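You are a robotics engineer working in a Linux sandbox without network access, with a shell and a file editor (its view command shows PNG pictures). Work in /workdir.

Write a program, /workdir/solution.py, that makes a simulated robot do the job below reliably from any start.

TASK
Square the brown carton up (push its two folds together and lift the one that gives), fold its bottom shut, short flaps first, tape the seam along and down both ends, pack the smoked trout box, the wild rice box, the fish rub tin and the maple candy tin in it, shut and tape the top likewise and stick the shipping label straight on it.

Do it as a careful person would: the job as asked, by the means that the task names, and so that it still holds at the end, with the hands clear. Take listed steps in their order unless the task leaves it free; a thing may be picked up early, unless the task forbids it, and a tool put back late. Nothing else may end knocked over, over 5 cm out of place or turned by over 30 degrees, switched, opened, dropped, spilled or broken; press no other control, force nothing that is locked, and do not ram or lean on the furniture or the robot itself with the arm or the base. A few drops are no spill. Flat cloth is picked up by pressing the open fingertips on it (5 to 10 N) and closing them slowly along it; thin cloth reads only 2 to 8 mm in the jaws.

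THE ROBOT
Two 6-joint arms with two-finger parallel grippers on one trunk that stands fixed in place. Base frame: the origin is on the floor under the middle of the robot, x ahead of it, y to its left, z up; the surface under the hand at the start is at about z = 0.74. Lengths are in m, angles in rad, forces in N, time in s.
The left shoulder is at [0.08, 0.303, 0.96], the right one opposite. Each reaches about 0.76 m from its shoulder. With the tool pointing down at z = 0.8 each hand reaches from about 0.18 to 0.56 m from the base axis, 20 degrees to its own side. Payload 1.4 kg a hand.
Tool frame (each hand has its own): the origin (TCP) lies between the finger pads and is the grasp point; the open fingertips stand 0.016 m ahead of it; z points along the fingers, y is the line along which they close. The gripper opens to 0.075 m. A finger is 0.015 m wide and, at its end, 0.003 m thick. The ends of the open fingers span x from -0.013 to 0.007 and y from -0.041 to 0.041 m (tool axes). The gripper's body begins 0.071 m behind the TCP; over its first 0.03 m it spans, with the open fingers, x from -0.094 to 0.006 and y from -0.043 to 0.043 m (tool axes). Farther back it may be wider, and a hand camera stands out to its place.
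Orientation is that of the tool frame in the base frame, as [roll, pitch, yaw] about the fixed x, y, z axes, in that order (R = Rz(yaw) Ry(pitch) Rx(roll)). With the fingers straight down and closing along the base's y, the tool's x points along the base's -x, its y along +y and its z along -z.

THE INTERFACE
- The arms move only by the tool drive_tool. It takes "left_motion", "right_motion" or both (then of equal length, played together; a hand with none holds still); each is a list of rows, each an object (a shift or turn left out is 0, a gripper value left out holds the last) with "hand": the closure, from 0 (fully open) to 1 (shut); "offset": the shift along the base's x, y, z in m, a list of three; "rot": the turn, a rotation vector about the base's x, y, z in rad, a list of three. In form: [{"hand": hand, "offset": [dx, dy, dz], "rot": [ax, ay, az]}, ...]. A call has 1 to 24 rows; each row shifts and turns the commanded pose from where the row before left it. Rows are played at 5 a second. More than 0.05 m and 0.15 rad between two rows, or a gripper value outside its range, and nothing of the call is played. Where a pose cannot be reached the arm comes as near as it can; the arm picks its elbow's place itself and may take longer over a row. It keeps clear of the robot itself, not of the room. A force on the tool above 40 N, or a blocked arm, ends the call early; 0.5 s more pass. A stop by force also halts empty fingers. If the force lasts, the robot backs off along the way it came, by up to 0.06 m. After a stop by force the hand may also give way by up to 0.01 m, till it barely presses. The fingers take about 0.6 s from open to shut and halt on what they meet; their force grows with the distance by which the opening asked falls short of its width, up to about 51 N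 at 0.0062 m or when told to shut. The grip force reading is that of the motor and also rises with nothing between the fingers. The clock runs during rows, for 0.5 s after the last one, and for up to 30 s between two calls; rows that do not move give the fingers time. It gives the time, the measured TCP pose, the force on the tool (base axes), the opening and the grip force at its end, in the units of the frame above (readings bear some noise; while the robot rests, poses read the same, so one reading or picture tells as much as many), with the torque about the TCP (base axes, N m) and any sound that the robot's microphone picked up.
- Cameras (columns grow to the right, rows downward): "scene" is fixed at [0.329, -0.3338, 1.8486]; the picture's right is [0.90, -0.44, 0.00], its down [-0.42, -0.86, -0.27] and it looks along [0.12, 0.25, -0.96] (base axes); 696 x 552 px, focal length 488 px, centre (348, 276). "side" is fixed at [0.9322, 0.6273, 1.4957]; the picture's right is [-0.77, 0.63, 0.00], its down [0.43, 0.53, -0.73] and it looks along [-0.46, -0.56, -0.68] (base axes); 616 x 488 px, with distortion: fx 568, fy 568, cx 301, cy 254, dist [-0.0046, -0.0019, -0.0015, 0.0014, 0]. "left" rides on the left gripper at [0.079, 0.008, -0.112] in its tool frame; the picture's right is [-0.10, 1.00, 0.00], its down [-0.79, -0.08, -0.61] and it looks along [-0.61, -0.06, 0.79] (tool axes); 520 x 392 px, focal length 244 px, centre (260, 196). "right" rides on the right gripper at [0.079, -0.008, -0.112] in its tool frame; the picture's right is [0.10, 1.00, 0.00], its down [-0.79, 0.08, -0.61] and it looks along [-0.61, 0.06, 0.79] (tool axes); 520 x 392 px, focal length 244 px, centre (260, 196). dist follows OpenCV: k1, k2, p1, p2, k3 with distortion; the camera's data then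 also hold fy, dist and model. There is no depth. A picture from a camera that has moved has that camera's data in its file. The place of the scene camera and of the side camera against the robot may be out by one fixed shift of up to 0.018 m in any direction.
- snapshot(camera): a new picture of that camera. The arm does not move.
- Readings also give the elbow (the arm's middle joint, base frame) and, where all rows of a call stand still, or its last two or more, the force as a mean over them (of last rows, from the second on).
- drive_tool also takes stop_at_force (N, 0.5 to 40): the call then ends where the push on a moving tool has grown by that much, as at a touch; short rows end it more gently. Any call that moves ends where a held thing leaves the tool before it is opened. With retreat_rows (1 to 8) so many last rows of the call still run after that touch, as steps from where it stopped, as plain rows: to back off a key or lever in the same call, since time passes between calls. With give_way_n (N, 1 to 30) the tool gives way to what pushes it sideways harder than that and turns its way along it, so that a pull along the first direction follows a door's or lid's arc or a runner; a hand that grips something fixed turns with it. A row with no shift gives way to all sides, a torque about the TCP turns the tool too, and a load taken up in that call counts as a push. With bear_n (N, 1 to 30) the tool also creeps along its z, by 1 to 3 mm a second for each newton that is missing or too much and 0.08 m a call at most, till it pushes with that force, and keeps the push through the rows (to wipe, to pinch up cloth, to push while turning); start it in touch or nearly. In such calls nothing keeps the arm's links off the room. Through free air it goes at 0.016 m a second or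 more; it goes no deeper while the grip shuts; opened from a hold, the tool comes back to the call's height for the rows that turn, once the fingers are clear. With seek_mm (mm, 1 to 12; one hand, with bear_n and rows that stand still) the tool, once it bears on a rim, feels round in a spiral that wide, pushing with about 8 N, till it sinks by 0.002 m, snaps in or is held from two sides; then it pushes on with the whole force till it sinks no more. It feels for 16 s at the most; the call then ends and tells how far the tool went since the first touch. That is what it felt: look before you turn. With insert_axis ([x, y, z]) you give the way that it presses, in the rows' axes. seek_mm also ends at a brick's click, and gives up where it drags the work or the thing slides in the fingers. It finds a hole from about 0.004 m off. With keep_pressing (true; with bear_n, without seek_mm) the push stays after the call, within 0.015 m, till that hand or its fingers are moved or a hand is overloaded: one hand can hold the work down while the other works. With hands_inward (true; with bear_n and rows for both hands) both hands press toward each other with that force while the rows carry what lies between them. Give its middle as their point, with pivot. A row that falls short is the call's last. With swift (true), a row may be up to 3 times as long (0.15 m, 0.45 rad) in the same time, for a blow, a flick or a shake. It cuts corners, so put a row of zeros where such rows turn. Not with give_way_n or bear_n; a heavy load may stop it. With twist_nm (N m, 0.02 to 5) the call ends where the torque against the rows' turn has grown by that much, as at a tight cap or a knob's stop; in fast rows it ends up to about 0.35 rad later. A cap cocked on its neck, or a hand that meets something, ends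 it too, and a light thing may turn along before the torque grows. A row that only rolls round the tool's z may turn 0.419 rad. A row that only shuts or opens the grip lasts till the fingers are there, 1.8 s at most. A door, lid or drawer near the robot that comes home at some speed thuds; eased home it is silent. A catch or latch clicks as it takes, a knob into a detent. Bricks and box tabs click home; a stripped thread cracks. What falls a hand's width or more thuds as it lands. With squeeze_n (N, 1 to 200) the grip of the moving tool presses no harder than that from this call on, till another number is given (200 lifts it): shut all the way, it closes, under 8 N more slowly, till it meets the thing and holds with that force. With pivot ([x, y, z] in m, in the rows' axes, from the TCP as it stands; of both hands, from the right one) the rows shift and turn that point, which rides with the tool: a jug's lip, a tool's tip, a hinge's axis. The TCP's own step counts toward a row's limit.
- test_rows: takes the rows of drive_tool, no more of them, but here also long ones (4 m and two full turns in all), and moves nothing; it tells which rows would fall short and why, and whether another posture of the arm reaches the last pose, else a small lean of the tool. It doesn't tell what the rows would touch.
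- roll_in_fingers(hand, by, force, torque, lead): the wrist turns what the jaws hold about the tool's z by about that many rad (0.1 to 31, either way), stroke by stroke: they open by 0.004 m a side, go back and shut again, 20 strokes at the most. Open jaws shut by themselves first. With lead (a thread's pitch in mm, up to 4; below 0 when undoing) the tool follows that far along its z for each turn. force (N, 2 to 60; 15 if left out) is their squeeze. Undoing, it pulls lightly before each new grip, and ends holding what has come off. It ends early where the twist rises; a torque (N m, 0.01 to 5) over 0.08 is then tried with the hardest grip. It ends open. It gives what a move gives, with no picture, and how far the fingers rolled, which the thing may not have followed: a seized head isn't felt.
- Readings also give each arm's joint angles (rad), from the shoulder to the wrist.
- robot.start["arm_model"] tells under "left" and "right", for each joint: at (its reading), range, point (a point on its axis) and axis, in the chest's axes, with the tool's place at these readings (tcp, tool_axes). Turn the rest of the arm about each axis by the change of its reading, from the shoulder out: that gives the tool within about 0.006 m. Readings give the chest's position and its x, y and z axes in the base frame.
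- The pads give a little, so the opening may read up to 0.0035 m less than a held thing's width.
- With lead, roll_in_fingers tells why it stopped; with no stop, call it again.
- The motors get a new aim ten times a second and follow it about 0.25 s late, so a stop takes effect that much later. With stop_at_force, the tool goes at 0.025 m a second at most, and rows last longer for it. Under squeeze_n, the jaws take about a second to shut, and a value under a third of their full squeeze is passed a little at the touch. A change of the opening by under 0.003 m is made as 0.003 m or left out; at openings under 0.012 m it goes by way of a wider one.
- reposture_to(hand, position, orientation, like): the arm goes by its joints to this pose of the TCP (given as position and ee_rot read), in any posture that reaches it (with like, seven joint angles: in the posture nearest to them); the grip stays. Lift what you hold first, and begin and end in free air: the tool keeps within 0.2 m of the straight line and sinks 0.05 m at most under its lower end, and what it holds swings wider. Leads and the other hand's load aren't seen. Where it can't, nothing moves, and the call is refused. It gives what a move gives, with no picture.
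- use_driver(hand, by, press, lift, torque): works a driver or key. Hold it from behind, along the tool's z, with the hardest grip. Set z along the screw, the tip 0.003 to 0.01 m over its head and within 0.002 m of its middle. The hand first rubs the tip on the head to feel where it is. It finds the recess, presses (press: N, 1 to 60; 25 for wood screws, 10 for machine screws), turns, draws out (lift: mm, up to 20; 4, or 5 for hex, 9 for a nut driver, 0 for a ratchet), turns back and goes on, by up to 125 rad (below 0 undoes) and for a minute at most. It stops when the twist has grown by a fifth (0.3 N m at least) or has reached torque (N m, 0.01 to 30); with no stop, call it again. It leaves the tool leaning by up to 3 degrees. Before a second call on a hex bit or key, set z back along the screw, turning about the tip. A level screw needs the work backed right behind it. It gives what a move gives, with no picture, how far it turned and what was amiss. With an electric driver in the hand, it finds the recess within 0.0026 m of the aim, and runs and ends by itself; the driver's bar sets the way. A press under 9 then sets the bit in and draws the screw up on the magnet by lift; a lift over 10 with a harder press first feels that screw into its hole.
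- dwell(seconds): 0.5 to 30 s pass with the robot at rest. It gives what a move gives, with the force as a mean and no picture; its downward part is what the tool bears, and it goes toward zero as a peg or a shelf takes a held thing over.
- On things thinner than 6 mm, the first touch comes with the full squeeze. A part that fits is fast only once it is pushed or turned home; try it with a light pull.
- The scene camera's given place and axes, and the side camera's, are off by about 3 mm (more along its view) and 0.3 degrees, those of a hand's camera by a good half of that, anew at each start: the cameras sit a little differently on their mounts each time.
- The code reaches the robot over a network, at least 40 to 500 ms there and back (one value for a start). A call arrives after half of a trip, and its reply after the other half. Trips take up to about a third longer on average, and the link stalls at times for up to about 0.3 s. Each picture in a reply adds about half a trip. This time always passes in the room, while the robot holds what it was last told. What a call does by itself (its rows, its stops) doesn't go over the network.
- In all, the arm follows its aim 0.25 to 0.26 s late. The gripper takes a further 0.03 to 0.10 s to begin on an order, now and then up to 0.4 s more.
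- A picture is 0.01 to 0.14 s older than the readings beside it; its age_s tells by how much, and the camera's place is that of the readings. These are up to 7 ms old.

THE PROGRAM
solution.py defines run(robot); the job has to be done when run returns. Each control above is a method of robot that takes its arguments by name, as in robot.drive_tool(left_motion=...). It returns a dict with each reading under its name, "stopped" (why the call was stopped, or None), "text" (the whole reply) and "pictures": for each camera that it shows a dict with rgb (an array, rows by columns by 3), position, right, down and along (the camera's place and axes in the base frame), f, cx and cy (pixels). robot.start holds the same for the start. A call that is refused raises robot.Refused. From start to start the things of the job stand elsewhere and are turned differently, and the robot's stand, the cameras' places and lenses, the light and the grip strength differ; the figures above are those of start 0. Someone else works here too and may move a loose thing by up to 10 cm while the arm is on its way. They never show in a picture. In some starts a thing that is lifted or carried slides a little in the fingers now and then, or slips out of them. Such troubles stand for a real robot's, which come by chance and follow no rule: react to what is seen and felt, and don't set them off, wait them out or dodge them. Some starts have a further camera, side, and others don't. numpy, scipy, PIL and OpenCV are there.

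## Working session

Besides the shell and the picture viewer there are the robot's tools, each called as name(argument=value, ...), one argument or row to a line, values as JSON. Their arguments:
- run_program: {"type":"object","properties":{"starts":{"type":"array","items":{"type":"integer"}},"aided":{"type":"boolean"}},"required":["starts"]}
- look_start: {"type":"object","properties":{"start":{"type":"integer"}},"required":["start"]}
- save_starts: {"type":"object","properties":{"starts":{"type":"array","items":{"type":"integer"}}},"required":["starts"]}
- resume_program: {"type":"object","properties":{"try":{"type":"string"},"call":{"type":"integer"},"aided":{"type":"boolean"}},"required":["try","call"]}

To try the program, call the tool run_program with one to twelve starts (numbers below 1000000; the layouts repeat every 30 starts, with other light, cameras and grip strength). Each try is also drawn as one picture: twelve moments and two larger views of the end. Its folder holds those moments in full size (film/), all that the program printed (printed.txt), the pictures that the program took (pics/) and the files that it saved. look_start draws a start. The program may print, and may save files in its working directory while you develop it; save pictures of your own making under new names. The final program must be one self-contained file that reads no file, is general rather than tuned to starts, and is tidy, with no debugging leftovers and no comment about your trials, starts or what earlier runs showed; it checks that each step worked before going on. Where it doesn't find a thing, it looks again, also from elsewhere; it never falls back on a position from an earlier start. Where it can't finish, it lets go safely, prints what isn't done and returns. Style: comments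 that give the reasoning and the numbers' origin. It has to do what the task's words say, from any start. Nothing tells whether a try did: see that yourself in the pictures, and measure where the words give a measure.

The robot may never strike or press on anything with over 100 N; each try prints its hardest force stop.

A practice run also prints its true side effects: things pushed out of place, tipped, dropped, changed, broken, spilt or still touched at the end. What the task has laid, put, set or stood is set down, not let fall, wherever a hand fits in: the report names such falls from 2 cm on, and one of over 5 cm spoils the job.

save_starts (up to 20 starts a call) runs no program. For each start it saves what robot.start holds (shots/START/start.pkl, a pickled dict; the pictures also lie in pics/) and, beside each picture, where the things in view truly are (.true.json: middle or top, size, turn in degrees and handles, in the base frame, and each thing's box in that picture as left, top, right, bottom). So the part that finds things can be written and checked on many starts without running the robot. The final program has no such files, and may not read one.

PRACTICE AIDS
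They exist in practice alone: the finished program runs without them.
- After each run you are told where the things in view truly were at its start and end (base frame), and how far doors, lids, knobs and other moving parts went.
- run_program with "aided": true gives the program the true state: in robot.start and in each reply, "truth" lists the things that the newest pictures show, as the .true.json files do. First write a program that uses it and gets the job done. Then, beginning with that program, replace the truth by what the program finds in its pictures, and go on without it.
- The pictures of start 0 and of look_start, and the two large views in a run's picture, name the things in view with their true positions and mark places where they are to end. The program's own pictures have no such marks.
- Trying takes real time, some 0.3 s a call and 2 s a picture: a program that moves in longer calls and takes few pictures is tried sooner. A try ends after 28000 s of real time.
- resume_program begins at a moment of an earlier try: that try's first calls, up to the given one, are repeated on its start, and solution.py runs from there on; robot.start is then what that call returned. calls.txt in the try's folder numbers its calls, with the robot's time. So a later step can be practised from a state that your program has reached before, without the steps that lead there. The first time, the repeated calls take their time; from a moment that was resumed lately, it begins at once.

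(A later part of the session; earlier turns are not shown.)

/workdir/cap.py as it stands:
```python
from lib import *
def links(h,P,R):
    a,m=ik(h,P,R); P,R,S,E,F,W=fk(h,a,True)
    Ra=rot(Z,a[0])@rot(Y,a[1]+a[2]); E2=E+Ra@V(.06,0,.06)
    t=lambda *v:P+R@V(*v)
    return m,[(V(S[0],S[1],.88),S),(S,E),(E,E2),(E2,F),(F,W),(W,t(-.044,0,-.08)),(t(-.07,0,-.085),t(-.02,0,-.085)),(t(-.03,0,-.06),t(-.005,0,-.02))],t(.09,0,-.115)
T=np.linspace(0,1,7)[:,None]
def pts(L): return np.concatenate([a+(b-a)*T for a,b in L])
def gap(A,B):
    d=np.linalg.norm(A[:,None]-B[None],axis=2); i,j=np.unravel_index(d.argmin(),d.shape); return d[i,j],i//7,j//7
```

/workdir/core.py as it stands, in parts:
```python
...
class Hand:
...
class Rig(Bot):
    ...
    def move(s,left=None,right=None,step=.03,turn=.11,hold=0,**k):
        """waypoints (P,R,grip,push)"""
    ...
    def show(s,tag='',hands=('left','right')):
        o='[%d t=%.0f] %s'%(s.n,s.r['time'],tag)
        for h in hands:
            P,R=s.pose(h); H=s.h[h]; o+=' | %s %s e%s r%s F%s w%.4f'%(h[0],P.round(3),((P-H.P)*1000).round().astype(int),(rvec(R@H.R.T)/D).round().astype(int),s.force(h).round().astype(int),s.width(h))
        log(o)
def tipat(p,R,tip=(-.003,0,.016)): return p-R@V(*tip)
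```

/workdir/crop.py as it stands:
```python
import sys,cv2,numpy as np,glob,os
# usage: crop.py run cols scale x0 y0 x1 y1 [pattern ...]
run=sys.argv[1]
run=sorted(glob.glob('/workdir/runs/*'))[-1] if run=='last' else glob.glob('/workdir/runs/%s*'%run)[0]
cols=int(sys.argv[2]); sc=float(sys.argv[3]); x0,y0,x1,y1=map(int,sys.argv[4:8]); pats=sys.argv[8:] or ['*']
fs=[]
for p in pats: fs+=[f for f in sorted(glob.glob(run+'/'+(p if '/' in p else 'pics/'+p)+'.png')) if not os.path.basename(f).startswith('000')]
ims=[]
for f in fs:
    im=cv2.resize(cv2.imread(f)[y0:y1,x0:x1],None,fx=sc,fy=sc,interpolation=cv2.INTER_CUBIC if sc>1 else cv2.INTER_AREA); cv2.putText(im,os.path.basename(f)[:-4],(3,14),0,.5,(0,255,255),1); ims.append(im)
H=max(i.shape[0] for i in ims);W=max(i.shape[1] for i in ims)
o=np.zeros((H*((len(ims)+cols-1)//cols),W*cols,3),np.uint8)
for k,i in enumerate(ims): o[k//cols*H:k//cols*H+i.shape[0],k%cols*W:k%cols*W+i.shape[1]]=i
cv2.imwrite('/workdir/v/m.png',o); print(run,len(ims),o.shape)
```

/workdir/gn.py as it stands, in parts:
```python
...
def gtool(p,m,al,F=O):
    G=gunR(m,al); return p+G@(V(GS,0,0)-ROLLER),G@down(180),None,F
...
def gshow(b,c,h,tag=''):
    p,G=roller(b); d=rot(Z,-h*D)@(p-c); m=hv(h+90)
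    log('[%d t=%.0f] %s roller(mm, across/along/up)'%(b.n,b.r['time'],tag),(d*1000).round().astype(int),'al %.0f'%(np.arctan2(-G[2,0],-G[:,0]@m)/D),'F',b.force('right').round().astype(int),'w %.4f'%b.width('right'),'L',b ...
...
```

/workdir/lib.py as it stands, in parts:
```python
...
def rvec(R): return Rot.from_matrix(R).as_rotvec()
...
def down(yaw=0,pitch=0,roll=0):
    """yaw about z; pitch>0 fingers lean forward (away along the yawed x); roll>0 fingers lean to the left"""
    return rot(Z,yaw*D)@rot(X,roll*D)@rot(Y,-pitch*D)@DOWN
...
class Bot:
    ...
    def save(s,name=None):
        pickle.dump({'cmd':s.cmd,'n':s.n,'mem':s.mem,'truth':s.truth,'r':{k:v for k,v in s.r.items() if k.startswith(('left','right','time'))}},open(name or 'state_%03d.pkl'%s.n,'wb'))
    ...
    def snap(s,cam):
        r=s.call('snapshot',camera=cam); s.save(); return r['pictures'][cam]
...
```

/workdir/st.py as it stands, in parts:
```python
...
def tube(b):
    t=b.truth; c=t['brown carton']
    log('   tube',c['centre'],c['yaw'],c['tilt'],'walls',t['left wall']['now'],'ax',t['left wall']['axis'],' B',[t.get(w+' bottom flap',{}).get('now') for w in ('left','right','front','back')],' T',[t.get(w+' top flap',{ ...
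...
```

View /workdir/runs/065_start0/film.png

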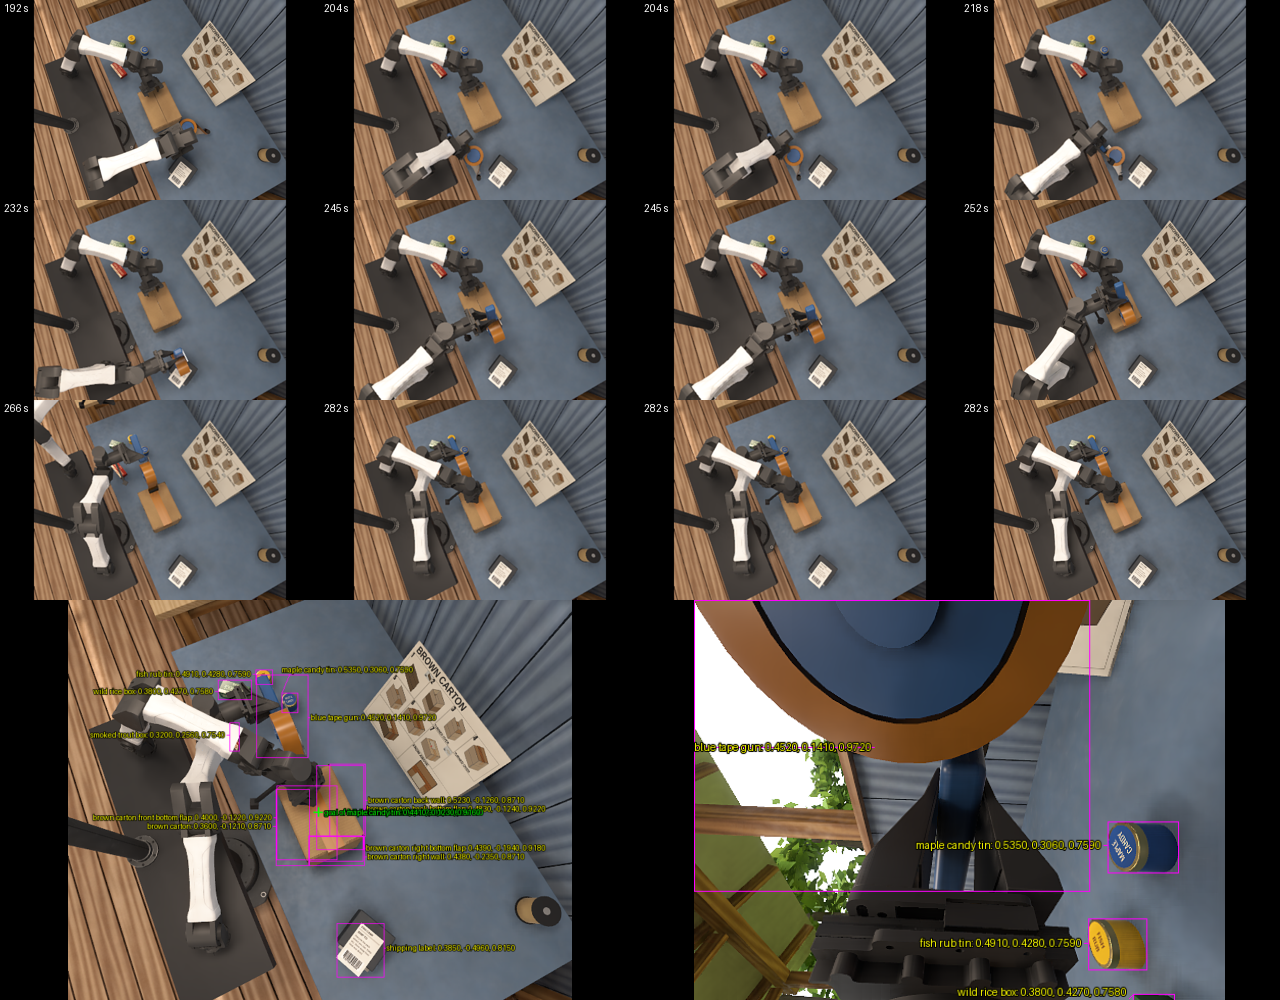

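```bash
cd /workdir; cat > /tmp/a.py <<'E'
from gn import *
import glob
# largest command-minus-reading differences that passed
out=[]
for f in glob.glob('/workdir/runs/0[3-6]*/state_*.pkl'):
    st=pickle.load(open(f,'rb')); r=st.get('r')
    if not r: continue
    for h in SIDE:
        P=V(*r[h+'_position']); R=Rot.from_euler('xyz',r[h+'_ee_rot']).as_matrix(); Pc,Rc=st['cmd'][h]
        out.append((np.linalg.norm(Pc-P),np.linalg.norm(rvec(Rc@R.T)),np.abs(ik(h,Pc,Rc)[0]-ik(h,P,R)[0]).max(),h,f[14:]))
for k in range(3):
    for o in sorted(out,key=lambda o:-o[k])[:2]: print(np.round(o[:3],3),o[3:])
c=V(.441,-.121,.924); m=hv(88.5)
for R in (down(-10,35,-22),down(-10,25,-22),down(-20,15,-15),down(-45,20,0),down(-45,30,0)):
  P=tipat(c+m*.02,R,V(0,0,.016)); H=Hand('left',(P,R)); q,mg=ik('left',P,R)
  for F in (12,14):
    Pc,Rc=H.aim(P,R,-Z*F); print(F,round(mg,2),(Pc-P).round(3),np.linalg.norm(Pc-P).round(3),np.linalg.norm(rvec(Rc@R.T)).round(3),(ik('left',Pc,Rc)[0]-q).round(2))
E
./py /tmp/a.py
```

```text
[0.109 0.325 0.145] ('left', '061_start0/state_094.pkl')
[0.109 0.325 0.145] ('left', '061_start0/state_095.pkl')
[0.089 0.401 0.215] ('right', '060_start0/state_090.pkl')
[0.088 0.401 0.213] ('right', '060_start0/state_089.pkl')
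[0.098 0.4   0.303] ('right', '056_start0/state_070.pkl')
[0.076 0.309 0.244] ('right', '056_start0/state_069.pkl')Traceback (most recent call last):
  File "/tmp/a.py", line 17, in <module>
    Pc,Rc=H.aim(P,R,-Z*F); print(F,round(mg,2),(Pc-P).round(3),np.linalg.norm(Pc-P).round(3),np.linalg.norm(rvec(Rc@R.T)).round(3),(ik('left',Pc,Rc)[0]-q).round(2))
          ~~~~~^^^^^^^^^^
  File "/workdir/core.py", line 8, in aim
    q,m=ik(s.name,P,R); s.worst=min(s.worst,m)
                                    ^^^^^^^
AttributeError: 'Hand' object has no attribute 'worst'
```

```bash
cd /workdir; sed -i 's/H=Hand(.left.,(P,R));/H=Hand("left",(P,R)); H.worst=9;/; s/^for f in glob.*/for f in []:/' /tmp/a.py; ./py /tmp/a.py; python3 - <<'E'
import pickle,sys
sys.path.insert(0,'/workdir')
from gn import *
for n in (146,147,148):
    st=pickle.load(open('/workdir/runs/065_start0/state_%d.pkl'%n,'rb')); r=st['r']; print(n,r['left_position'],r['left_contact_force'],st['cmd']['left'][0],st['truth']['brown carton']['centre'])
E
grep -c . runs/065_start0/calls.txt; tail -3 runs/065_start0/calls.txt; cat runs/065_start0/printed.txt | tail -5
```

```text
12 0.91 [-0.04   0.044 -0.076] 0.096 0.307 [-0.    0.08  0.06  0.17  0.01  0.02]
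14 0.91 [-0.047  0.052 -0.087] 0.112 0.358 [-0.    0.09  0.07  0.19  0.02  0.02]
12 0.63 [-0.03   0.037 -0.067] 0.083 0.263 [0.   0.08 0.05 0.13 0.04 0.02]
14 0.63 [-0.036  0.044 -0.077] 0.096 0.307 [0.   0.09 0.06 0.15 0.04 0.02]
12 -0.36 [-0.021  0.03  -0.058] 0.069 0.18 [0.   0.08 0.04 0.06 0.05 0.01]
14 -0.36 [-0.023  0.034 -0.067] 0.078 0.21 [0.   0.09 0.05 0.06 0.06 0.02]
12 -0.39 [-0.028  0.029 -0.058] 0.07 0.172 [-0.    0.08  0.04  0.05 -0.   -0.  ]
14 -0.39 [-0.031  0.032 -0.066] 0.079 0.201 [-0.    0.09  0.05  0.06 -0.   -0.  ]
12 0.39 [-0.028  0.03  -0.062] 0.074 0.236 [ 0.    0.08  0.05  0.11 -0.   -0.  ]
14 0.39 [-0.034  0.035 -0.071] 0.086 0.276 [ 0.    0.09  0.06  0.12 -0.   -0.  ]
146 [0.433, -0.0925, 0.9612] [-4.0, 3.2, -0.6] [ 0.4309 -0.0919  0.9508] [0.359, -0.119, 0.871]
147 [0.4328, -0.0957, 0.9656] [-2.9, 3.5, -2.2] [ 0.4341 -0.1     0.9726] [0.359, -0.119, 0.871]
148 [0.4352, -0.0979, 0.9372] [0.7, 0.5, -0.1] [ 0.4352 -0.0979  0.9372] [0.36, -0.121, 0.871]
148
146 277.5 s drive_tool
147 278.5 s drive_tool
148 281.8 s drive_tool
```

```bash
cd /workdir
cat > solution.py <<'E'
import sys; sys.path.insert(0,'/workdir')
from gn import *
def run(robot):
  try:
    b=Rig(robot,'/workdir/runs/065_start0/state_147.pkl')
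    c=V(.441,-.121,.924); h=-1.5; m=hv(h+90); u=hv(h)
    def k(s,z,al,Fm=0,Fz=0): return gtool(c+m*s+Z*z+u*.008,m,al,m*Fm+Z*Fz)
    def go(*a,**kw):
        b.move(right=[k(*a)],step=.012,turn=.07,**kw); gshow(b,c,h,a[:2]); tube(b)
    R=down(-10,28,-22)
    def hold(z,F=O,s=.01): return (tipat(c+m*s+Z*z,R,V(0,0,.016)),R,1,F)
    b.move(left=[hold(.02),hold(0),hold(0,-Z*12)],step=.012); b.show('hold'); b.snap('side')
    go(.122,-.012,3); go(.118,-.012,3,-3,0,left=[hold(0,-Z*12+m*1.5)]); go(.118,-.012,3,-6.5,0,left=[hold(0,-Z*12+m*3)]); go(.118,-.035,3,-6.5,-1);go(.118,-.06,3,-6.5,-1); b.show(); b.snap('side')
    go(.122,-.06,3,0,0,left=[hold(0,-Z*12)])
    b.move(left=[hold(0),hold(.14,s=.04),(c+m*.22+Z*.21,down(-10,45,-10)),(V(.44,.42,1.10),down(-10,45))],step=.035)
    go(.124,-.06,20); go(.128,-.06,35); go(.14,-.06,45); go(.17,-.06,45); b.snap('side'); b.snap('scene')
  except Exception:
    import traceback; log(traceback.format_exc()[-300:])
E
./py dry.py
```

```text
  !! ik left -0.28768560324602244 <- [159 t=297] (0.124, -0.06) rol
dry done
```

resume_program(
  try="065_start0",
  call=147,
  aided=true,
)

```text
start 0: the program ran to its end; ended at 305 s after 17 calls; force stops 0; side effects: post gun is still touched; picture: runs/066_start0/film.png
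truly, at the start (base frame, m): brown carton middle [0.484, 0.089, 0.742], turned -100.0 degrees; smoked trout box middle [0.32, 0.256, 0.754], turned 103.0 degrees; brown carton inside top [0.441, 0.097, 0.823], turned -100.0 degrees; wild rice box middle [0.38, 0.427, 0.758], turned 137.0 degrees; fish rub tin middle [0.491, 0.428, 0.759], turned 173.0 degrees; maple candy tin middle [0.535, 0.306, 0.759], turned -6.0 degrees; shipping label middle [0.385, -0.496, 0.815], turned -65.0 degrees; brown carton back bottom flap middle [0.366, -0.052, 0.751], turned to 0.0 degrees (shut 90.0, open 0.0); brown carton back wall middle [0.456, -0.068, 0.751], turned to 178.0 degrees (shut 90.0, open 0.0); brown carton front bottom flap middle [0.395, 0.105, 0.742], turned to 0.0 degrees (shut 90.0, open 0.0); brown carton left bottom flap middle [0.404, 0.134, 0.748], turned to 0.0 degrees (shut 90.0, open 0.0); brown carton left wall middle [0.49, 0.119, 0.748], turned to 2.0 degrees (shut 90.0, open 0.0); brown carton back top flap middle [0.546, -0.084, 0.751], turned to 0.0 degrees (shut 90.0, open 0.0); brown carton front top flap middle [0.574, 0.073, 0.742], turned to 0.0 degrees (shut 90.0, open 0.0); brown carton left top flap middle [0.576, 0.104, 0.748], turned to 0.0 degrees (shut 90.0, open 0.0); blue tape gun middle [0.51, -0.295, 0.769], turned -8.0 degrees
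truly, at the end (base frame, m): brown carton middle [0.361, -0.103, 0.883], turned -92.0 degrees; smoked trout box middle [0.32, 0.256, 0.754], turned 103.0 degrees; brown carton inside top [0.443, -0.101, 0.927], turned -92.0 degrees; wild rice box middle [0.38, 0.427, 0.758], turned 137.0 degrees; fish rub tin middle [0.491, 0.428, 0.759], turned 173.0 degrees; maple candy tin middle [0.535, 0.306, 0.759], turned -6.0 degrees; shipping label middle [0.385, -0.496, 0.815], turned -65.0 degrees; blue tape gun middle [0.452, 0.09, 1.058], turned -90.0 degrees; brown carton left bottom flap middle [0.445, -0.03, 0.921], turned to 90.0 degrees (shut 90.0, open 0.0); brown carton left wall middle [0.446, 0.005, 0.87], turned to 89.9 degrees (shut 90.0, open 0.0); brown carton back bottom flap middle [0.484, -0.101, 0.933], turned to 90.1 degrees (shut 90.0, open 0.0); brown carton front bottom flap middle [0.402, -0.099, 0.933], turned to 90.3 degrees (shut 90.0, open 0.0); brown carton back wall middle [0.524, -0.108, 0.883], turned to 90.1 degrees (shut 90.0, open 0.0); brown carton left top flap middle [0.446, -0.004, 0.783], turned to 0.0 degrees (shut 90.0, open 0.0); brown carton right bottom flap middle [0.441, -0.171, 0.937], turned to 90.7 degrees (shut 90.0, open 0.0); brown carton back top flap middle [0.523, -0.118, 0.792], turned to 1.5 degrees (shut 90.0, open 0.0)
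truly, parts that move: brown carton back bottom flap turns from 90 (shut) to 0 (open) degrees: 0 at the start, 0 to 90.3 on the way, 90.1 at the end; brown carton back wall turns from 90 (shut) to 0 (open) degrees: 178 at the start, 90.1 to 178 on the way, 90.1 at the end; brown carton front bottom flap turns from 90 (shut) to 0 (open) degrees: 0 at the start, 0 to 90.3 on the way, 90.3 at the end; brown carton left bottom flap turns from 90 (shut) to 0 (open) degrees: 0 at the start, 0 to 90 on the way, 90 at the end; brown carton left wall turns from 90 (shut) to 0 (open) degrees: 2 at the start, 2 to 89.9 on the way, 89.9 at the end; brown carton back top flap turns from 90 (shut) to 0 (open) degrees: 0 at the start, 0 to 1.6 on the way, 1.5 at the end; brown carton front top flap turns from 90 (shut) to 0 (open) degrees: 0 at the start, 0 to 0 on the way, 0 at the end; brown carton left top flap turns from 90 (shut) to 0 (open) degrees: 0 at the start, 0 to 0 on the way, 0 at the end
```

```bash
cd /workdir; ./ll | sed 's/roller(mm, across.along.up)//; s/ B \[.*//'; python3 crop.py last 2 2 110 40 450 300 '*side'
```

```text
/workdir/runs/066_start0
[148 t=281] hold | l [ 0.434 -0.102  0.933] e[-1  2 -4]  | r [0.458 0.19  0.966] e[ 1 -3  8] 
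[150 t=283] (0.122, -0.012)  [ 14 128  -5] al 1 F [ 4 10 -4] w 0.0217 L [ 0.434 -0.102  0.932] ## [0.359, -0.119, 0.871] -92.0 89.9  
[151 t=284] (0.118, -0.012)  [  7 102  -1] al -1 F [ 4 10 -6] w 0.0217 L [ 0.434 -0.101  0.932] ## [0.36, -0.119, 0.871] -92.0 89.9  
[152 t=286] (0.118, -0.012)  [-2 86 -1] al -1 F [ 3  6 -6] w 0.0217 L [ 0.435 -0.101  0.932] ## [0.36, -0.119, 0.871] -92.0 89.9  
[153 t=287] (0.118, -0.035)  [-4 87 -4] al -4 F [-1 -2  0] w 0.0217 L [ 0.435 -0.101  0.932] ## [0.36, -0.119, 0.871] -92.0 89.9  
[154 t=288] (0.118, -0.06)  [-4 85 -7] al -9 F [-3 -5  4] w 0.0217 L [ 0.435 -0.101  0.932] ## [0.36, -0.119, 0.871] -92.0 89.9  
[154 t=288]  | l [ 0.435 -0.101  0.932] e[ 0  4 -5]  | r [0.467 0.142 0.928] e[ 10 -28  15] 
  >> ['heard: rip']
[156 t=290] (0.122, -0.06)  [  7 111  -7] al -7 F [-2 -9  4] w 0.0217 L [ 0.434 -0.102  0.932] ## [0.36, -0.119, 0.871] -92.0 89.9  
  !! ik left -0.28768560324602244
[159 t=299] (0.124, -0.06)  [ 12 108  -3] al 10 F [2 9 1] w 0.0217 L [0.44  0.422 1.1  ] ## [0.36, -0.119, 0.871] -92.0 89.9  
  >> ['heard: rip']
[160 t=301] (0.128, -0.06)  [ 12 107   0] al 26 F [1 5 6] w 0.0220 L [0.44  0.422 1.101] ## [0.36, -0.119, 0.871] -92.0 89.9  
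[161 t=302] (0.14, -0.06)  [ 14 108   1] al 35 F [2 4 6] w 0.0220 L [0.44  0.422 1.101] ## [0.36, -0.119, 0.871] -92.0 89.9  
  >> ['heard: rip']
[162 t=304] (0.17, -0.06)  [ 15 144   2] al 38 F [-4 -7  6] w 0.0220 L [0.44  0.423 1.101] ## [0.361, -0.106, 0.881] -92.0 89.9  
/workdir/runs/066_start0 3 (1040, 1360, 3)
```

View /workdir/v/m.png

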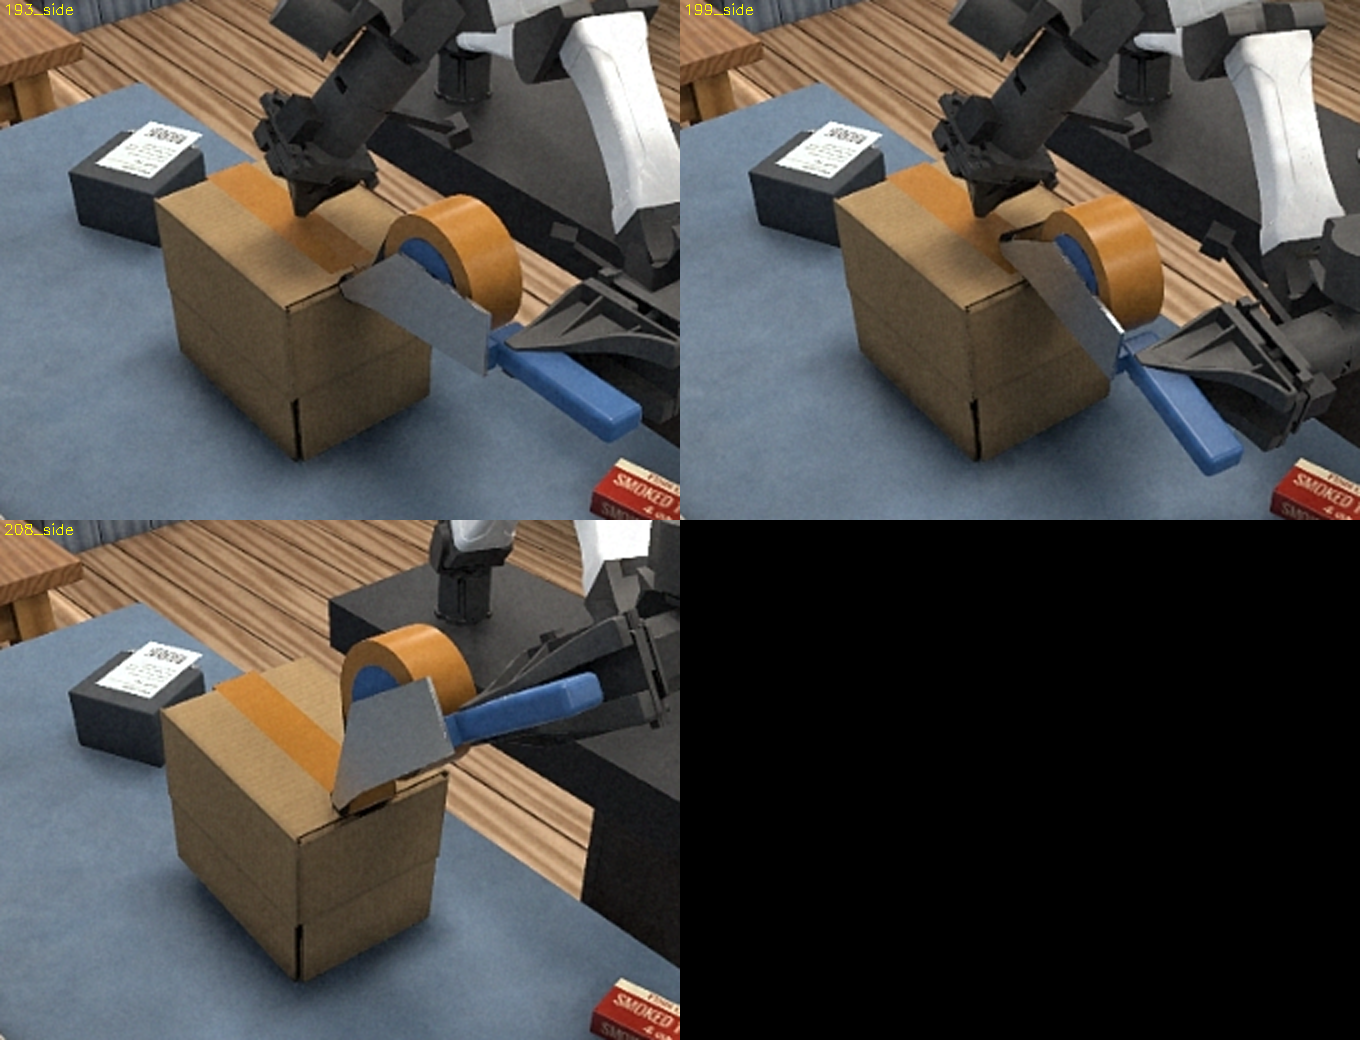

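```bash
cd /workdir; python3 - <<'E'
s=open('solution.py').read()
s=s.replace("065_start0/state_147","066_start0/state_148")
a=s.index("    b.move(left=[hold(.02)"); e=s.index("  except")
s=s[:a]+"""    go(.14,-.036,3); go(.122,-.036,3); go(.118,-.036,3,-3,0,left=[hold(0,-Z*12+m*1.5)]); go(.118,-.036,3,-6.5,0,left=[hold(0,-Z*12+m*3)]); b.snap('side'); go(.118,-.055,3,-6.5,-1);go(.118,-.075,3,-6.5,-1); b.show(); b.snap('side')
    go(.122,-.075,3,0,0,left=[hold(0,-Z*12)]); b.save('state_a.pkl')
    go(.124,-.075,12); go(.135,-.08,12);go(.15,-.09,12);go(.18,-.09,12); b.snap('side'); b.snap('scene')
"""+s[e:]
open('solution.py','w').write(s)
E
./py dry.py
```

```text
  !! ik right -0.3047392488001439 <- [161 t=294] (0.18, -0.09) roll
dry done
```

resume_program(
  try="066_start0",
  call=148,
  aided=true,
)

```text
start 0: the program ran to its end; ended at 287 s after 4 calls; force stops 0; side effects: post carton front bottom is still touched; post gun is still touched; picture: runs/067_start0/film.png
truly, at the start (base frame, m): brown carton middle [0.484, 0.089, 0.742], turned -100.0 degrees; smoked trout box middle [0.32, 0.256, 0.754], turned 103.0 degrees; brown carton inside top [0.441, 0.097, 0.823], turned -100.0 degrees; wild rice box middle [0.38, 0.427, 0.758], turned 137.0 degrees; fish rub tin middle [0.491, 0.428, 0.759], turned 173.0 degrees; maple candy tin middle [0.535, 0.306, 0.759], turned -6.0 degrees; shipping label middle [0.385, -0.496, 0.815], turned -65.0 degrees; brown carton back bottom flap middle [0.366, -0.052, 0.751], turned to 0.0 degrees (shut 90.0, open 0.0); brown carton back wall middle [0.456, -0.068, 0.751], turned to 178.0 degrees (shut 90.0, open 0.0); brown carton front bottom flap middle [0.395, 0.105, 0.742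], turned to 0.0 degrees (shut 90.0, open 0.0); brown carton left bottom flap middle [0.404, 0.134, 0.748], turned to 0.0 degrees (shut 90.0, open 0.0); brown carton left wall middle [0.49, 0.119, 0.748], turned to 2.0 degrees (shut 90.0, open 0.0); brown carton back top flap middle [0.546, -0.084, 0.751], turned to 0.0 degrees (shut 90.0, open 0.0); brown carton front top flap middle [0.574, 0.073, 0.742], turned to 0.0 degrees (shut 90.0, open 0.0); brown carton left top flap middle [0.576, 0.104, 0.748], turned to 0.0 degrees (shut 90.0, open 0.0); blue tape gun middle [0.51, -0.295, 0.769], turned -8.0 degrees
truly, at the end (base frame, m): brown carton middle [0.359, -0.123, 0.871], turned -92.0 degrees; smoked trout box middle [0.32, 0.256, 0.754], turned 103.0 degrees; brown carton inside top [0.441, -0.126, 0.916], turned -92.0 degrees; wild rice box middle [0.38, 0.427, 0.758], turned 137.0 degrees; fish rub tin middle [0.491, 0.428, 0.759], turned 173.0 degrees; maple candy tin middle [0.535, 0.306, 0.759], turned -6.0 degrees; shipping label middle [0.385, -0.496, 0.815], turned -65.0 degrees; brown carton front bottom flap middle [0.4, -0.125, 0.922], turned to 90.3 degrees (shut 90.0, open 0.0); brown carton back bottom flap middle [0.482, -0.127, 0.922], turned to 90.2 degrees (shut 90.0, open 0.0); brown carton left bottom flap middle [0.443, -0.055, 0.918], turned to 90.0 degrees (shut 90.0, open 0.0); blue tape gun middle [0.452, 0.139, 0.941], turned -87.0 degrees; brown carton right bottom flap middle [0.439, -0.197, 0.918], turned to 90.7 degrees (shut 90.0, open 0.0); brown carton back wall middle [0.523, -0.129, 0.871], turned to 90.1 degrees (shut 90.0, open 0.0); brown carton left wall middle [0.445, -0.014, 0.871], turned to 89.9 degrees (shut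 90.0, open 0.0); brown carton right wall middle [0.438, -0.238, 0.871], turned to 89.9 degrees (shut 90.0, open 0.0); brown carton back top flap middle [0.522, -0.129, 0.78], turned to 0.7 degrees (shut 90.0, open 0.0)
truly, parts that move: brown carton back bottom flap turns from 90 (shut) to 0 (open) degrees: 0 at the start, 0 to 90.2 on the way, 90.2 at the end; brown carton back wall turns from 90 (shut) to 0 (open) degrees: 178 at the start, 90.1 to 178 on the way, 90.1 at the end; brown carton front bottom flap turns from 90 (shut) to 0 (open) degrees: 0 at the start, 0 to 90.3 on the way, 90.3 at the end; brown carton left bottom flap turns from 90 (shut) to 0 (open) degrees: 0 at the start, 0 to 90 on the way, 90 at the end; brown carton left wall turns from 90 (shut) to 0 (open) degrees: 2 at the start, 2 to 89.9 on the way, 89.9 at the end; brown carton back top flap turns from 90 (shut) to 0 (open) degrees: 0 at the start, 0 to 0.8 on the way, 0.7 at the end; brown carton front top flap turns from 90 (shut) to 0 (open) degrees: 0 at the start, 0 to 0 on the way, 0 at the end; brown carton left top flap turns from 90 (shut) to 0 (open) degrees: 0 at the start, 0 to 0 on the way, 0 at the end
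```

```bash
cd /workdir; ./ll | sed 's/roller(mm, across.along.up)//; s/ B \[.*//'; python3 crop.py last 2 2 110 40 450 300 '*side'
```

```text
/workdir/runs/067_start0
[149 t=283] (0.14, -0.036)  [  8 140 -30] al 3 F [-3 -9 -2] w 0.0217 L [ 0.434 -0.102  0.932] ## [0.359, -0.119, 0.871] -92.0 89.9  
  >> ['heard: rip']
[150 t=284] (0.122, -0.036)  [ 21 138 -40] al 4 F [ 4 13 -8] w 0.0217 L [ 0.434 -0.103  0.932] ## [0.359, -0.119, 0.871] -92.0 89.9  
[151 t=285] (0.118, -0.036)  [ 20 134 -40] al 4 F [ 3 13 -7] w 0.0217 L [ 0.434 -0.104  0.932] ## [0.359, -0.122, 0.871] -92.0 89.9  
  >> ['stopped in row 2 (left hand): the arm was blocked (hand on something outside); the commanded pose is now the measured one']
=[k(*a)],step=.012,turn=.07,**kw); gshow(b,c,h,a[:2]); tube(b)
    ~~~~~~^^^^^^^^^^^^^^^^^^^^^^^^^^^^^^^^^^^^^^^
  File "/workdir/core.py", line 45, in move
    if not k.get('stop_at_force'): raise Exception('stopped')
                                   ^^^^^^^^^^^^^^^^^^^^^^^^^^
Exception: stopped
Traceback (most recent call last):
  File "/workdir/crop.py", line 11, in <module>
    H=max(i.shape[0] for i in ims);W=max(i.shape[1] for i in ims)
ValueError: max() iterable argument is empty
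```

View /workdir/v/m.png

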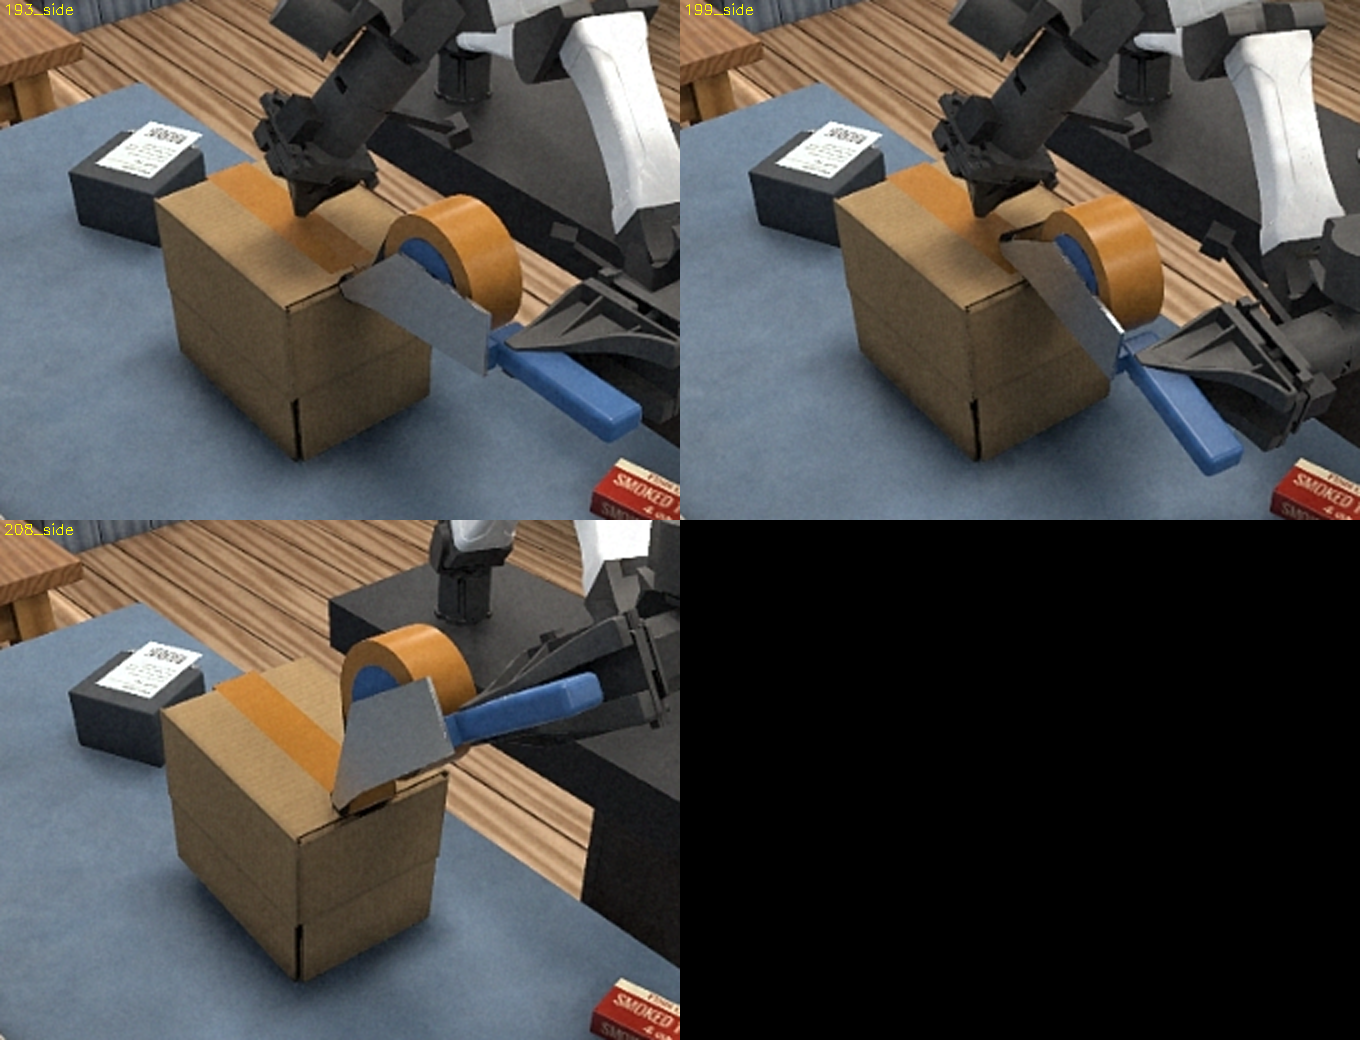

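```bash
cd /workdir; cat > /tmp/a.py <<'E'
from gn import *
c=V(.441,-.121,.924); m=hv(88.5)
for n in (148,150,151):
    st=pickle.load(open('/workdir/runs/%s_start0/state_%d.pkl'%('066' if n==148 else '067',n),'rb')); r=st['r']; h='left'
    P=V(*r[h+'_position']); R=Rot.from_euler('xyz',r[h+'_ee_rot']).as_matrix(); Pc,Rc=st['cmd'][h]
    print(n,(Pc-P).round(3),np.linalg.norm(Pc-P).round(3),np.linalg.norm(rvec(Rc@R.T)).round(3))
H=st['mem']['hands']['left']; Pc,Rc=H.aim(H.P,H.R,-Z*12+m*3); print((Pc-P).round(3),np.linalg.norm(Pc-P).round(3),np.linalg.norm(rvec(Rc@R.T)).round(3),(ik('left',Pc,Rc)[0]-ik('left',P,R)[0]).round(2))
for f in ('061_start0/state_094','061_start0/state_093','062_start0/state_102'):
    st=pickle.load(open('/workdir/runs/'+f+'.pkl','rb')); r=st['r']; P=V(*r[h+'_position']); R=Rot.from_euler('xyz',r[h+'_ee_rot']).as_matrix(); Pc,Rc=st['cmd'][h]
    print(f,(Pc-P).round(3),np.linalg.norm(Pc-P).round(3),np.linalg.norm(rvec(Rc@R.T)).round(3))
E
./py /tmp/a.py; grep -h "blocked" runs/*/log.txt | cut -c1-130 | sort | uniq -c
```

```text
148 [-0.032  0.039 -0.076] 0.091 0.274
150 [-0.031  0.04  -0.075] 0.091 0.274
151 [-0.031  0.051 -0.077] 0.097 0.31
[-0.031  0.06  -0.079] 0.104 0.341 [0.02 0.09 0.06 0.18 0.07 0.04]
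061_start0/state_094 [-0.036  0.04  -0.095] 0.109 0.325
061_start0/state_093 [-0.003  0.012 -0.035] 0.037 0.097
062_start0/state_102 [-0.034  0.043 -0.082] 0.099 0.312
      1   >> ['stopped in row 10 (left hand): the arm was blocked (hand on something outside); the commanded pose is now the measured one'
      1   >> ['stopped in row 2 (left hand): the arm was blocked (arm near the other arm); the commanded pose is now the measured one']
      1   >> ['stopped in row 2 (left hand): the arm was blocked (hand on something outside); the commanded pose is now the measured one']
      1   >> ['stopped in row 2 (right hand): the arm was blocked; the commanded pose is now the measured one']
      1   >> ['stopped in row 5 (right hand): the arm was blocked; the commanded pose is now the measured one']
      1   >> ['stops so far: 1', 'stopped in row 5 (right hand): the arm was blocked; the commanded pose is now the measured one']
      1   STOP stopped in row 2 (left hand): the arm was blocked (arm near the other arm); the commanded pose is now the measured one
      2   STOP stopped in row 5 (right hand): the arm was blocked; the commanded pose is now the measured one
```

```bash
cd /workdir; python3 - <<'E'
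s=open('solution.py').read()
s=s.replace("066_start0/state_148","067_start0/state_150")
a=s.index("    go(.14,-.036,3)"); e=s.index("  except")
s=s[:a]+"""    b.snap('side'); go(.12,-.04,3,-1); go(.12,-.055,3,-1,-1);go(.12,-.075,3,-1,-1); b.show(); b.snap('side')
    go(.137,-.075,3,0,0)
    go(.139,-.075,12); go(.148,-.08,12);go(.16,-.09,12); b.snap('side'); b.snap('scene')
"""+s[e:]
open('solution.py','w').write(s)
E
./py dry.py
```

```text
dry done
```

resume_program(
  try="067_start0",
  call=150,
  aided=true,
)

```text
start 0: the program ran to its end; ended at 295 s after 11 calls; force stops 0; side effects: post carton front bottom is still touched; post gun is still touched; picture: runs/068_start0/film.png
truly, at the start (base frame, m): brown carton middle [0.484, 0.089, 0.742], turned -100.0 degrees; smoked trout box middle [0.32, 0.256, 0.754], turned 103.0 degrees; brown carton inside top [0.441, 0.097, 0.823], turned -100.0 degrees; wild rice box middle [0.38, 0.427, 0.758], turned 137.0 degrees; fish rub tin middle [0.491, 0.428, 0.759], turned 173.0 degrees; maple candy tin middle [0.535, 0.306, 0.759], turned -6.0 degrees; shipping label middle [0.385, -0.496, 0.815], turned -65.0 degrees; brown carton back bottom flap middle [0.366, -0.052, 0.751], turned to 0.0 degrees (shut 90.0, open 0.0); brown carton back wall middle [0.456, -0.068, 0.751], turned to 178.0 degrees (shut 90.0, open 0.0); brown carton front bottom flap middle [0.395, 0.105, 0.742], turned to 0.0 degrees (shut 90.0, open 0.0); brown carton left bottom flap middle [0.404, 0.134, 0.748], turned to 0.0 degrees (shut 90.0, open 0.0); brown carton left wall middle [0.49, 0.119, 0.748], turned to 2.0 degrees (shut 90.0, open 0.0); brown carton back top flap middle [0.546, -0.084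, 0.751], turned to 0.0 degrees (shut 90.0, open 0.0); brown carton front top flap middle [0.574, 0.073, 0.742], turned to 0.0 degrees (shut 90.0, open 0.0); brown carton left top flap middle [0.576, 0.104, 0.748], turned to 0.0 degrees (shut 90.0, open 0.0); blue tape gun middle [0.51, -0.295, 0.769], turned -8.0 degrees
truly, at the end (base frame, m): brown carton middle [0.359, -0.121, 0.871], turned -92.0 degrees; smoked trout box middle [0.32, 0.256, 0.754], turned 103.0 degrees; brown carton inside top [0.441, -0.123, 0.916], turned -92.0 degrees; wild rice box middle [0.38, 0.427, 0.758], turned 137.0 degrees; fish rub tin middle [0.491, 0.428, 0.759], turned 173.0 degrees; maple candy tin middle [0.535, 0.306, 0.759], turned -6.0 degrees; shipping label middle [0.385, -0.496, 0.815], turned -65.0 degrees; brown carton front bottom flap middle [0.4, -0.122, 0.922], turned to 90.3 degrees (shut 90.0, open 0.0); brown carton back bottom flap middle [0.482, -0.125, 0.922], turned to 90.1 degrees (shut 90.0, open 0.0); brown carton left bottom flap middle [0.443, -0.052, 0.918], turned to 90.0 degrees (shut 90.0, open 0.0); blue tape gun middle [0.456, 0.149, 0.924], turned -92.0 degrees; brown carton right bottom flap middle [0.439, -0.194, 0.918], turned to 90.7 degrees (shut 90.0, open 0.0); brown carton back wall middle [0.523, -0.126, 0.871], turned to 90.1 degrees (shut 90.0, open 0.0); brown carton left wall middle [0.445, -0.011, 0.871], turned to 89.9 degrees (shut 90.0, open 0.0); brown carton right wall middle [0.438, -0.235, 0.871], turned to 89.9 degrees (shut 90.0, open 0.0); brown carton back top flap middle [0.522, -0.126, 0.78], turned to 0.8 degrees (shut 90.0, open 0.0)
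truly, parts that move: brown carton back bottom flap turns from 90 (shut) to 0 (open) degrees: 0 at the start, 0 to 90.2 on the way, 90.1 at the end; brown carton back wall turns from 90 (shut) to 0 (open) degrees: 178 at the start, 90.1 to 178 on the way, 90.1 at the end; brown carton front bottom flap turns from 90 (shut) to 0 (open) degrees: 0 at the start, 0 to 90.3 on the way, 90.3 at the end; brown carton left bottom flap turns from 90 (shut) to 0 (open) degrees: 0 at the start, 0 to 90 on the way, 90 at the end; brown carton left wall turns from 90 (shut) to 0 (open) degrees: 2 at the start, 2 to 89.9 on the way, 89.9 at the end; brown carton back top flap turns from 90 (shut) to 0 (open) degrees: 0 at the start, 0 to 0.8 on the way, 0.8 at the end; brown carton front top flap turns from 90 (shut) to 0 (open) degrees: 0 at the start, 0 to 0 on the way, 0 at the end; brown carton left top flap turns from 90 (shut) to 0 (open) degrees: 0 at the start, 0 to 0 on the way, 0 at the end
```

```bash
cd /workdir; ./ll | sed 's/roller(mm, across.along.up)//; s/ B \[.*//'; python3 crop.py last 3 2 170 70 400 300 '*side'
```

```text
/workdir/runs/068_start0
[152 t=285] (0.12, -0.04)  [ 20 136 -43] al 4 F [ 3 11 -7] w 0.0217 L [ 0.433 -0.104  0.932] ## [0.359, -0.121, 0.871] -92.0 89.9  
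[153 t=287] (0.12, -0.055)  [ 20 136 -52] al 5 F [-5 -6 -1] w 0.0217 L [ 0.434 -0.104  0.932] ## [0.359, -0.121, 0.871] -92.0 89.9  
[154 t=288] (0.12, -0.075)  [ 20 137 -72] al 5 F [-3  0  0] w 0.0217 L [ 0.434 -0.104  0.932] ## [0.359, -0.121, 0.871] -92.0 89.9  
[154 t=288]  | l [ 0.434 -0.104  0.932] e[-1  1 -5]  | r [0.456 0.187 0.907] e[-1 15  9] 
[156 t=290] (0.137, -0.075)  [  9 138 -70] al 3 F [-3 -9 -1] w 0.0217 L [ 0.434 -0.104  0.932] ## [0.359, -0.121, 0.871] -92.0 89.9  
[157 t=291] (0.139, -0.075)  [ 10 140 -78] al 12 F [ 3  8 -6] w 0.0217 L [ 0.434 -0.104  0.932] ## [0.359, -0.121, 0.871] -92.0 89.9  
[158 t=292] (0.148, -0.08)  [ 10 148 -74] al 13 F [ -5 -12  -1] w 0.0217 L [ 0.434 -0.104  0.932] ## [0.359, -0.121, 0.871] -92.0 89.9  
[159 t=294] (0.16, -0.09)  [ 10 159 -86] al 13 F [ -4 -10  -3] w 0.0217 L [ 0.434 -0.104  0.932] ## [0.359, -0.121, 0.871] -92.0 89.9  
/workdir/runs/068_start0 3 (460, 1380, 3)
```

View /workdir/v/m.png

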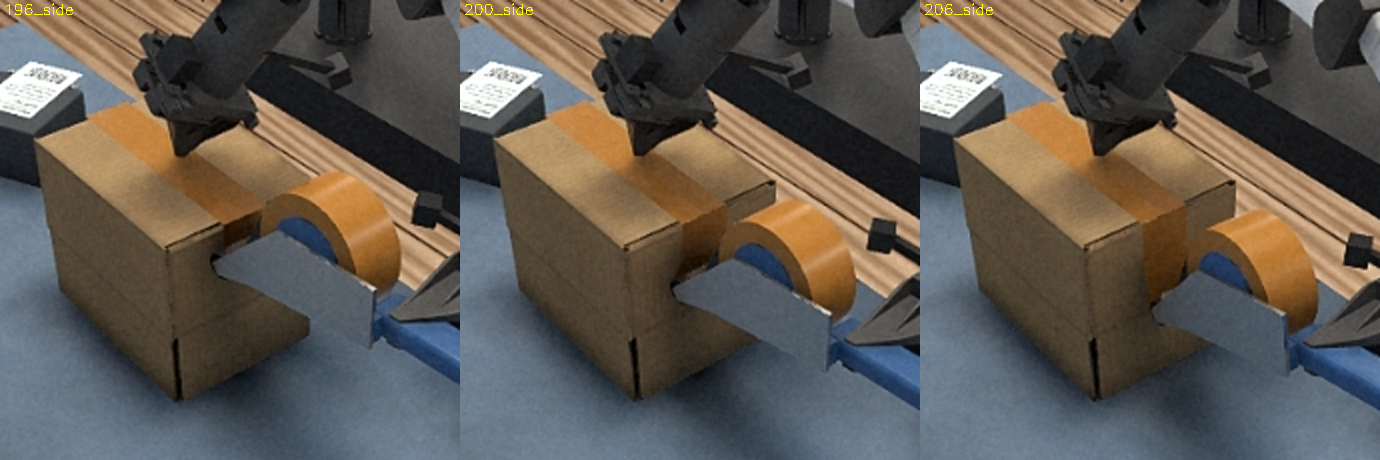

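```bash
cd /workdir; python3 - <<'E'
s=open('solution.py').read()
s=s.replace("067_start0/state_150","068_start0/state_156")
a=s.index("    b.snap('side'); go(.12,-.04"); e=s.index("  except")
s=s[:a]+"""    b.move(left=[hold(0),hold(.04),(c+m*.04+Z*.15,down(-10,42,-18)),(c+m*.22+Z*.21,down(-10,45,-10)),(V(.44,.42,1.10),down(-10,45))],step=.035)
    for al in (15,25,35,45,55): go(.142,-.075,al)
    b.snap('side')
    go(.155,-.075,55); go(.17,-.07,55); go(.20,-.05,55); b.snap('side')
"""+s[e:]
open('solution.py','w').write(s)
E
./py dry.py
```

```text
dry done
```

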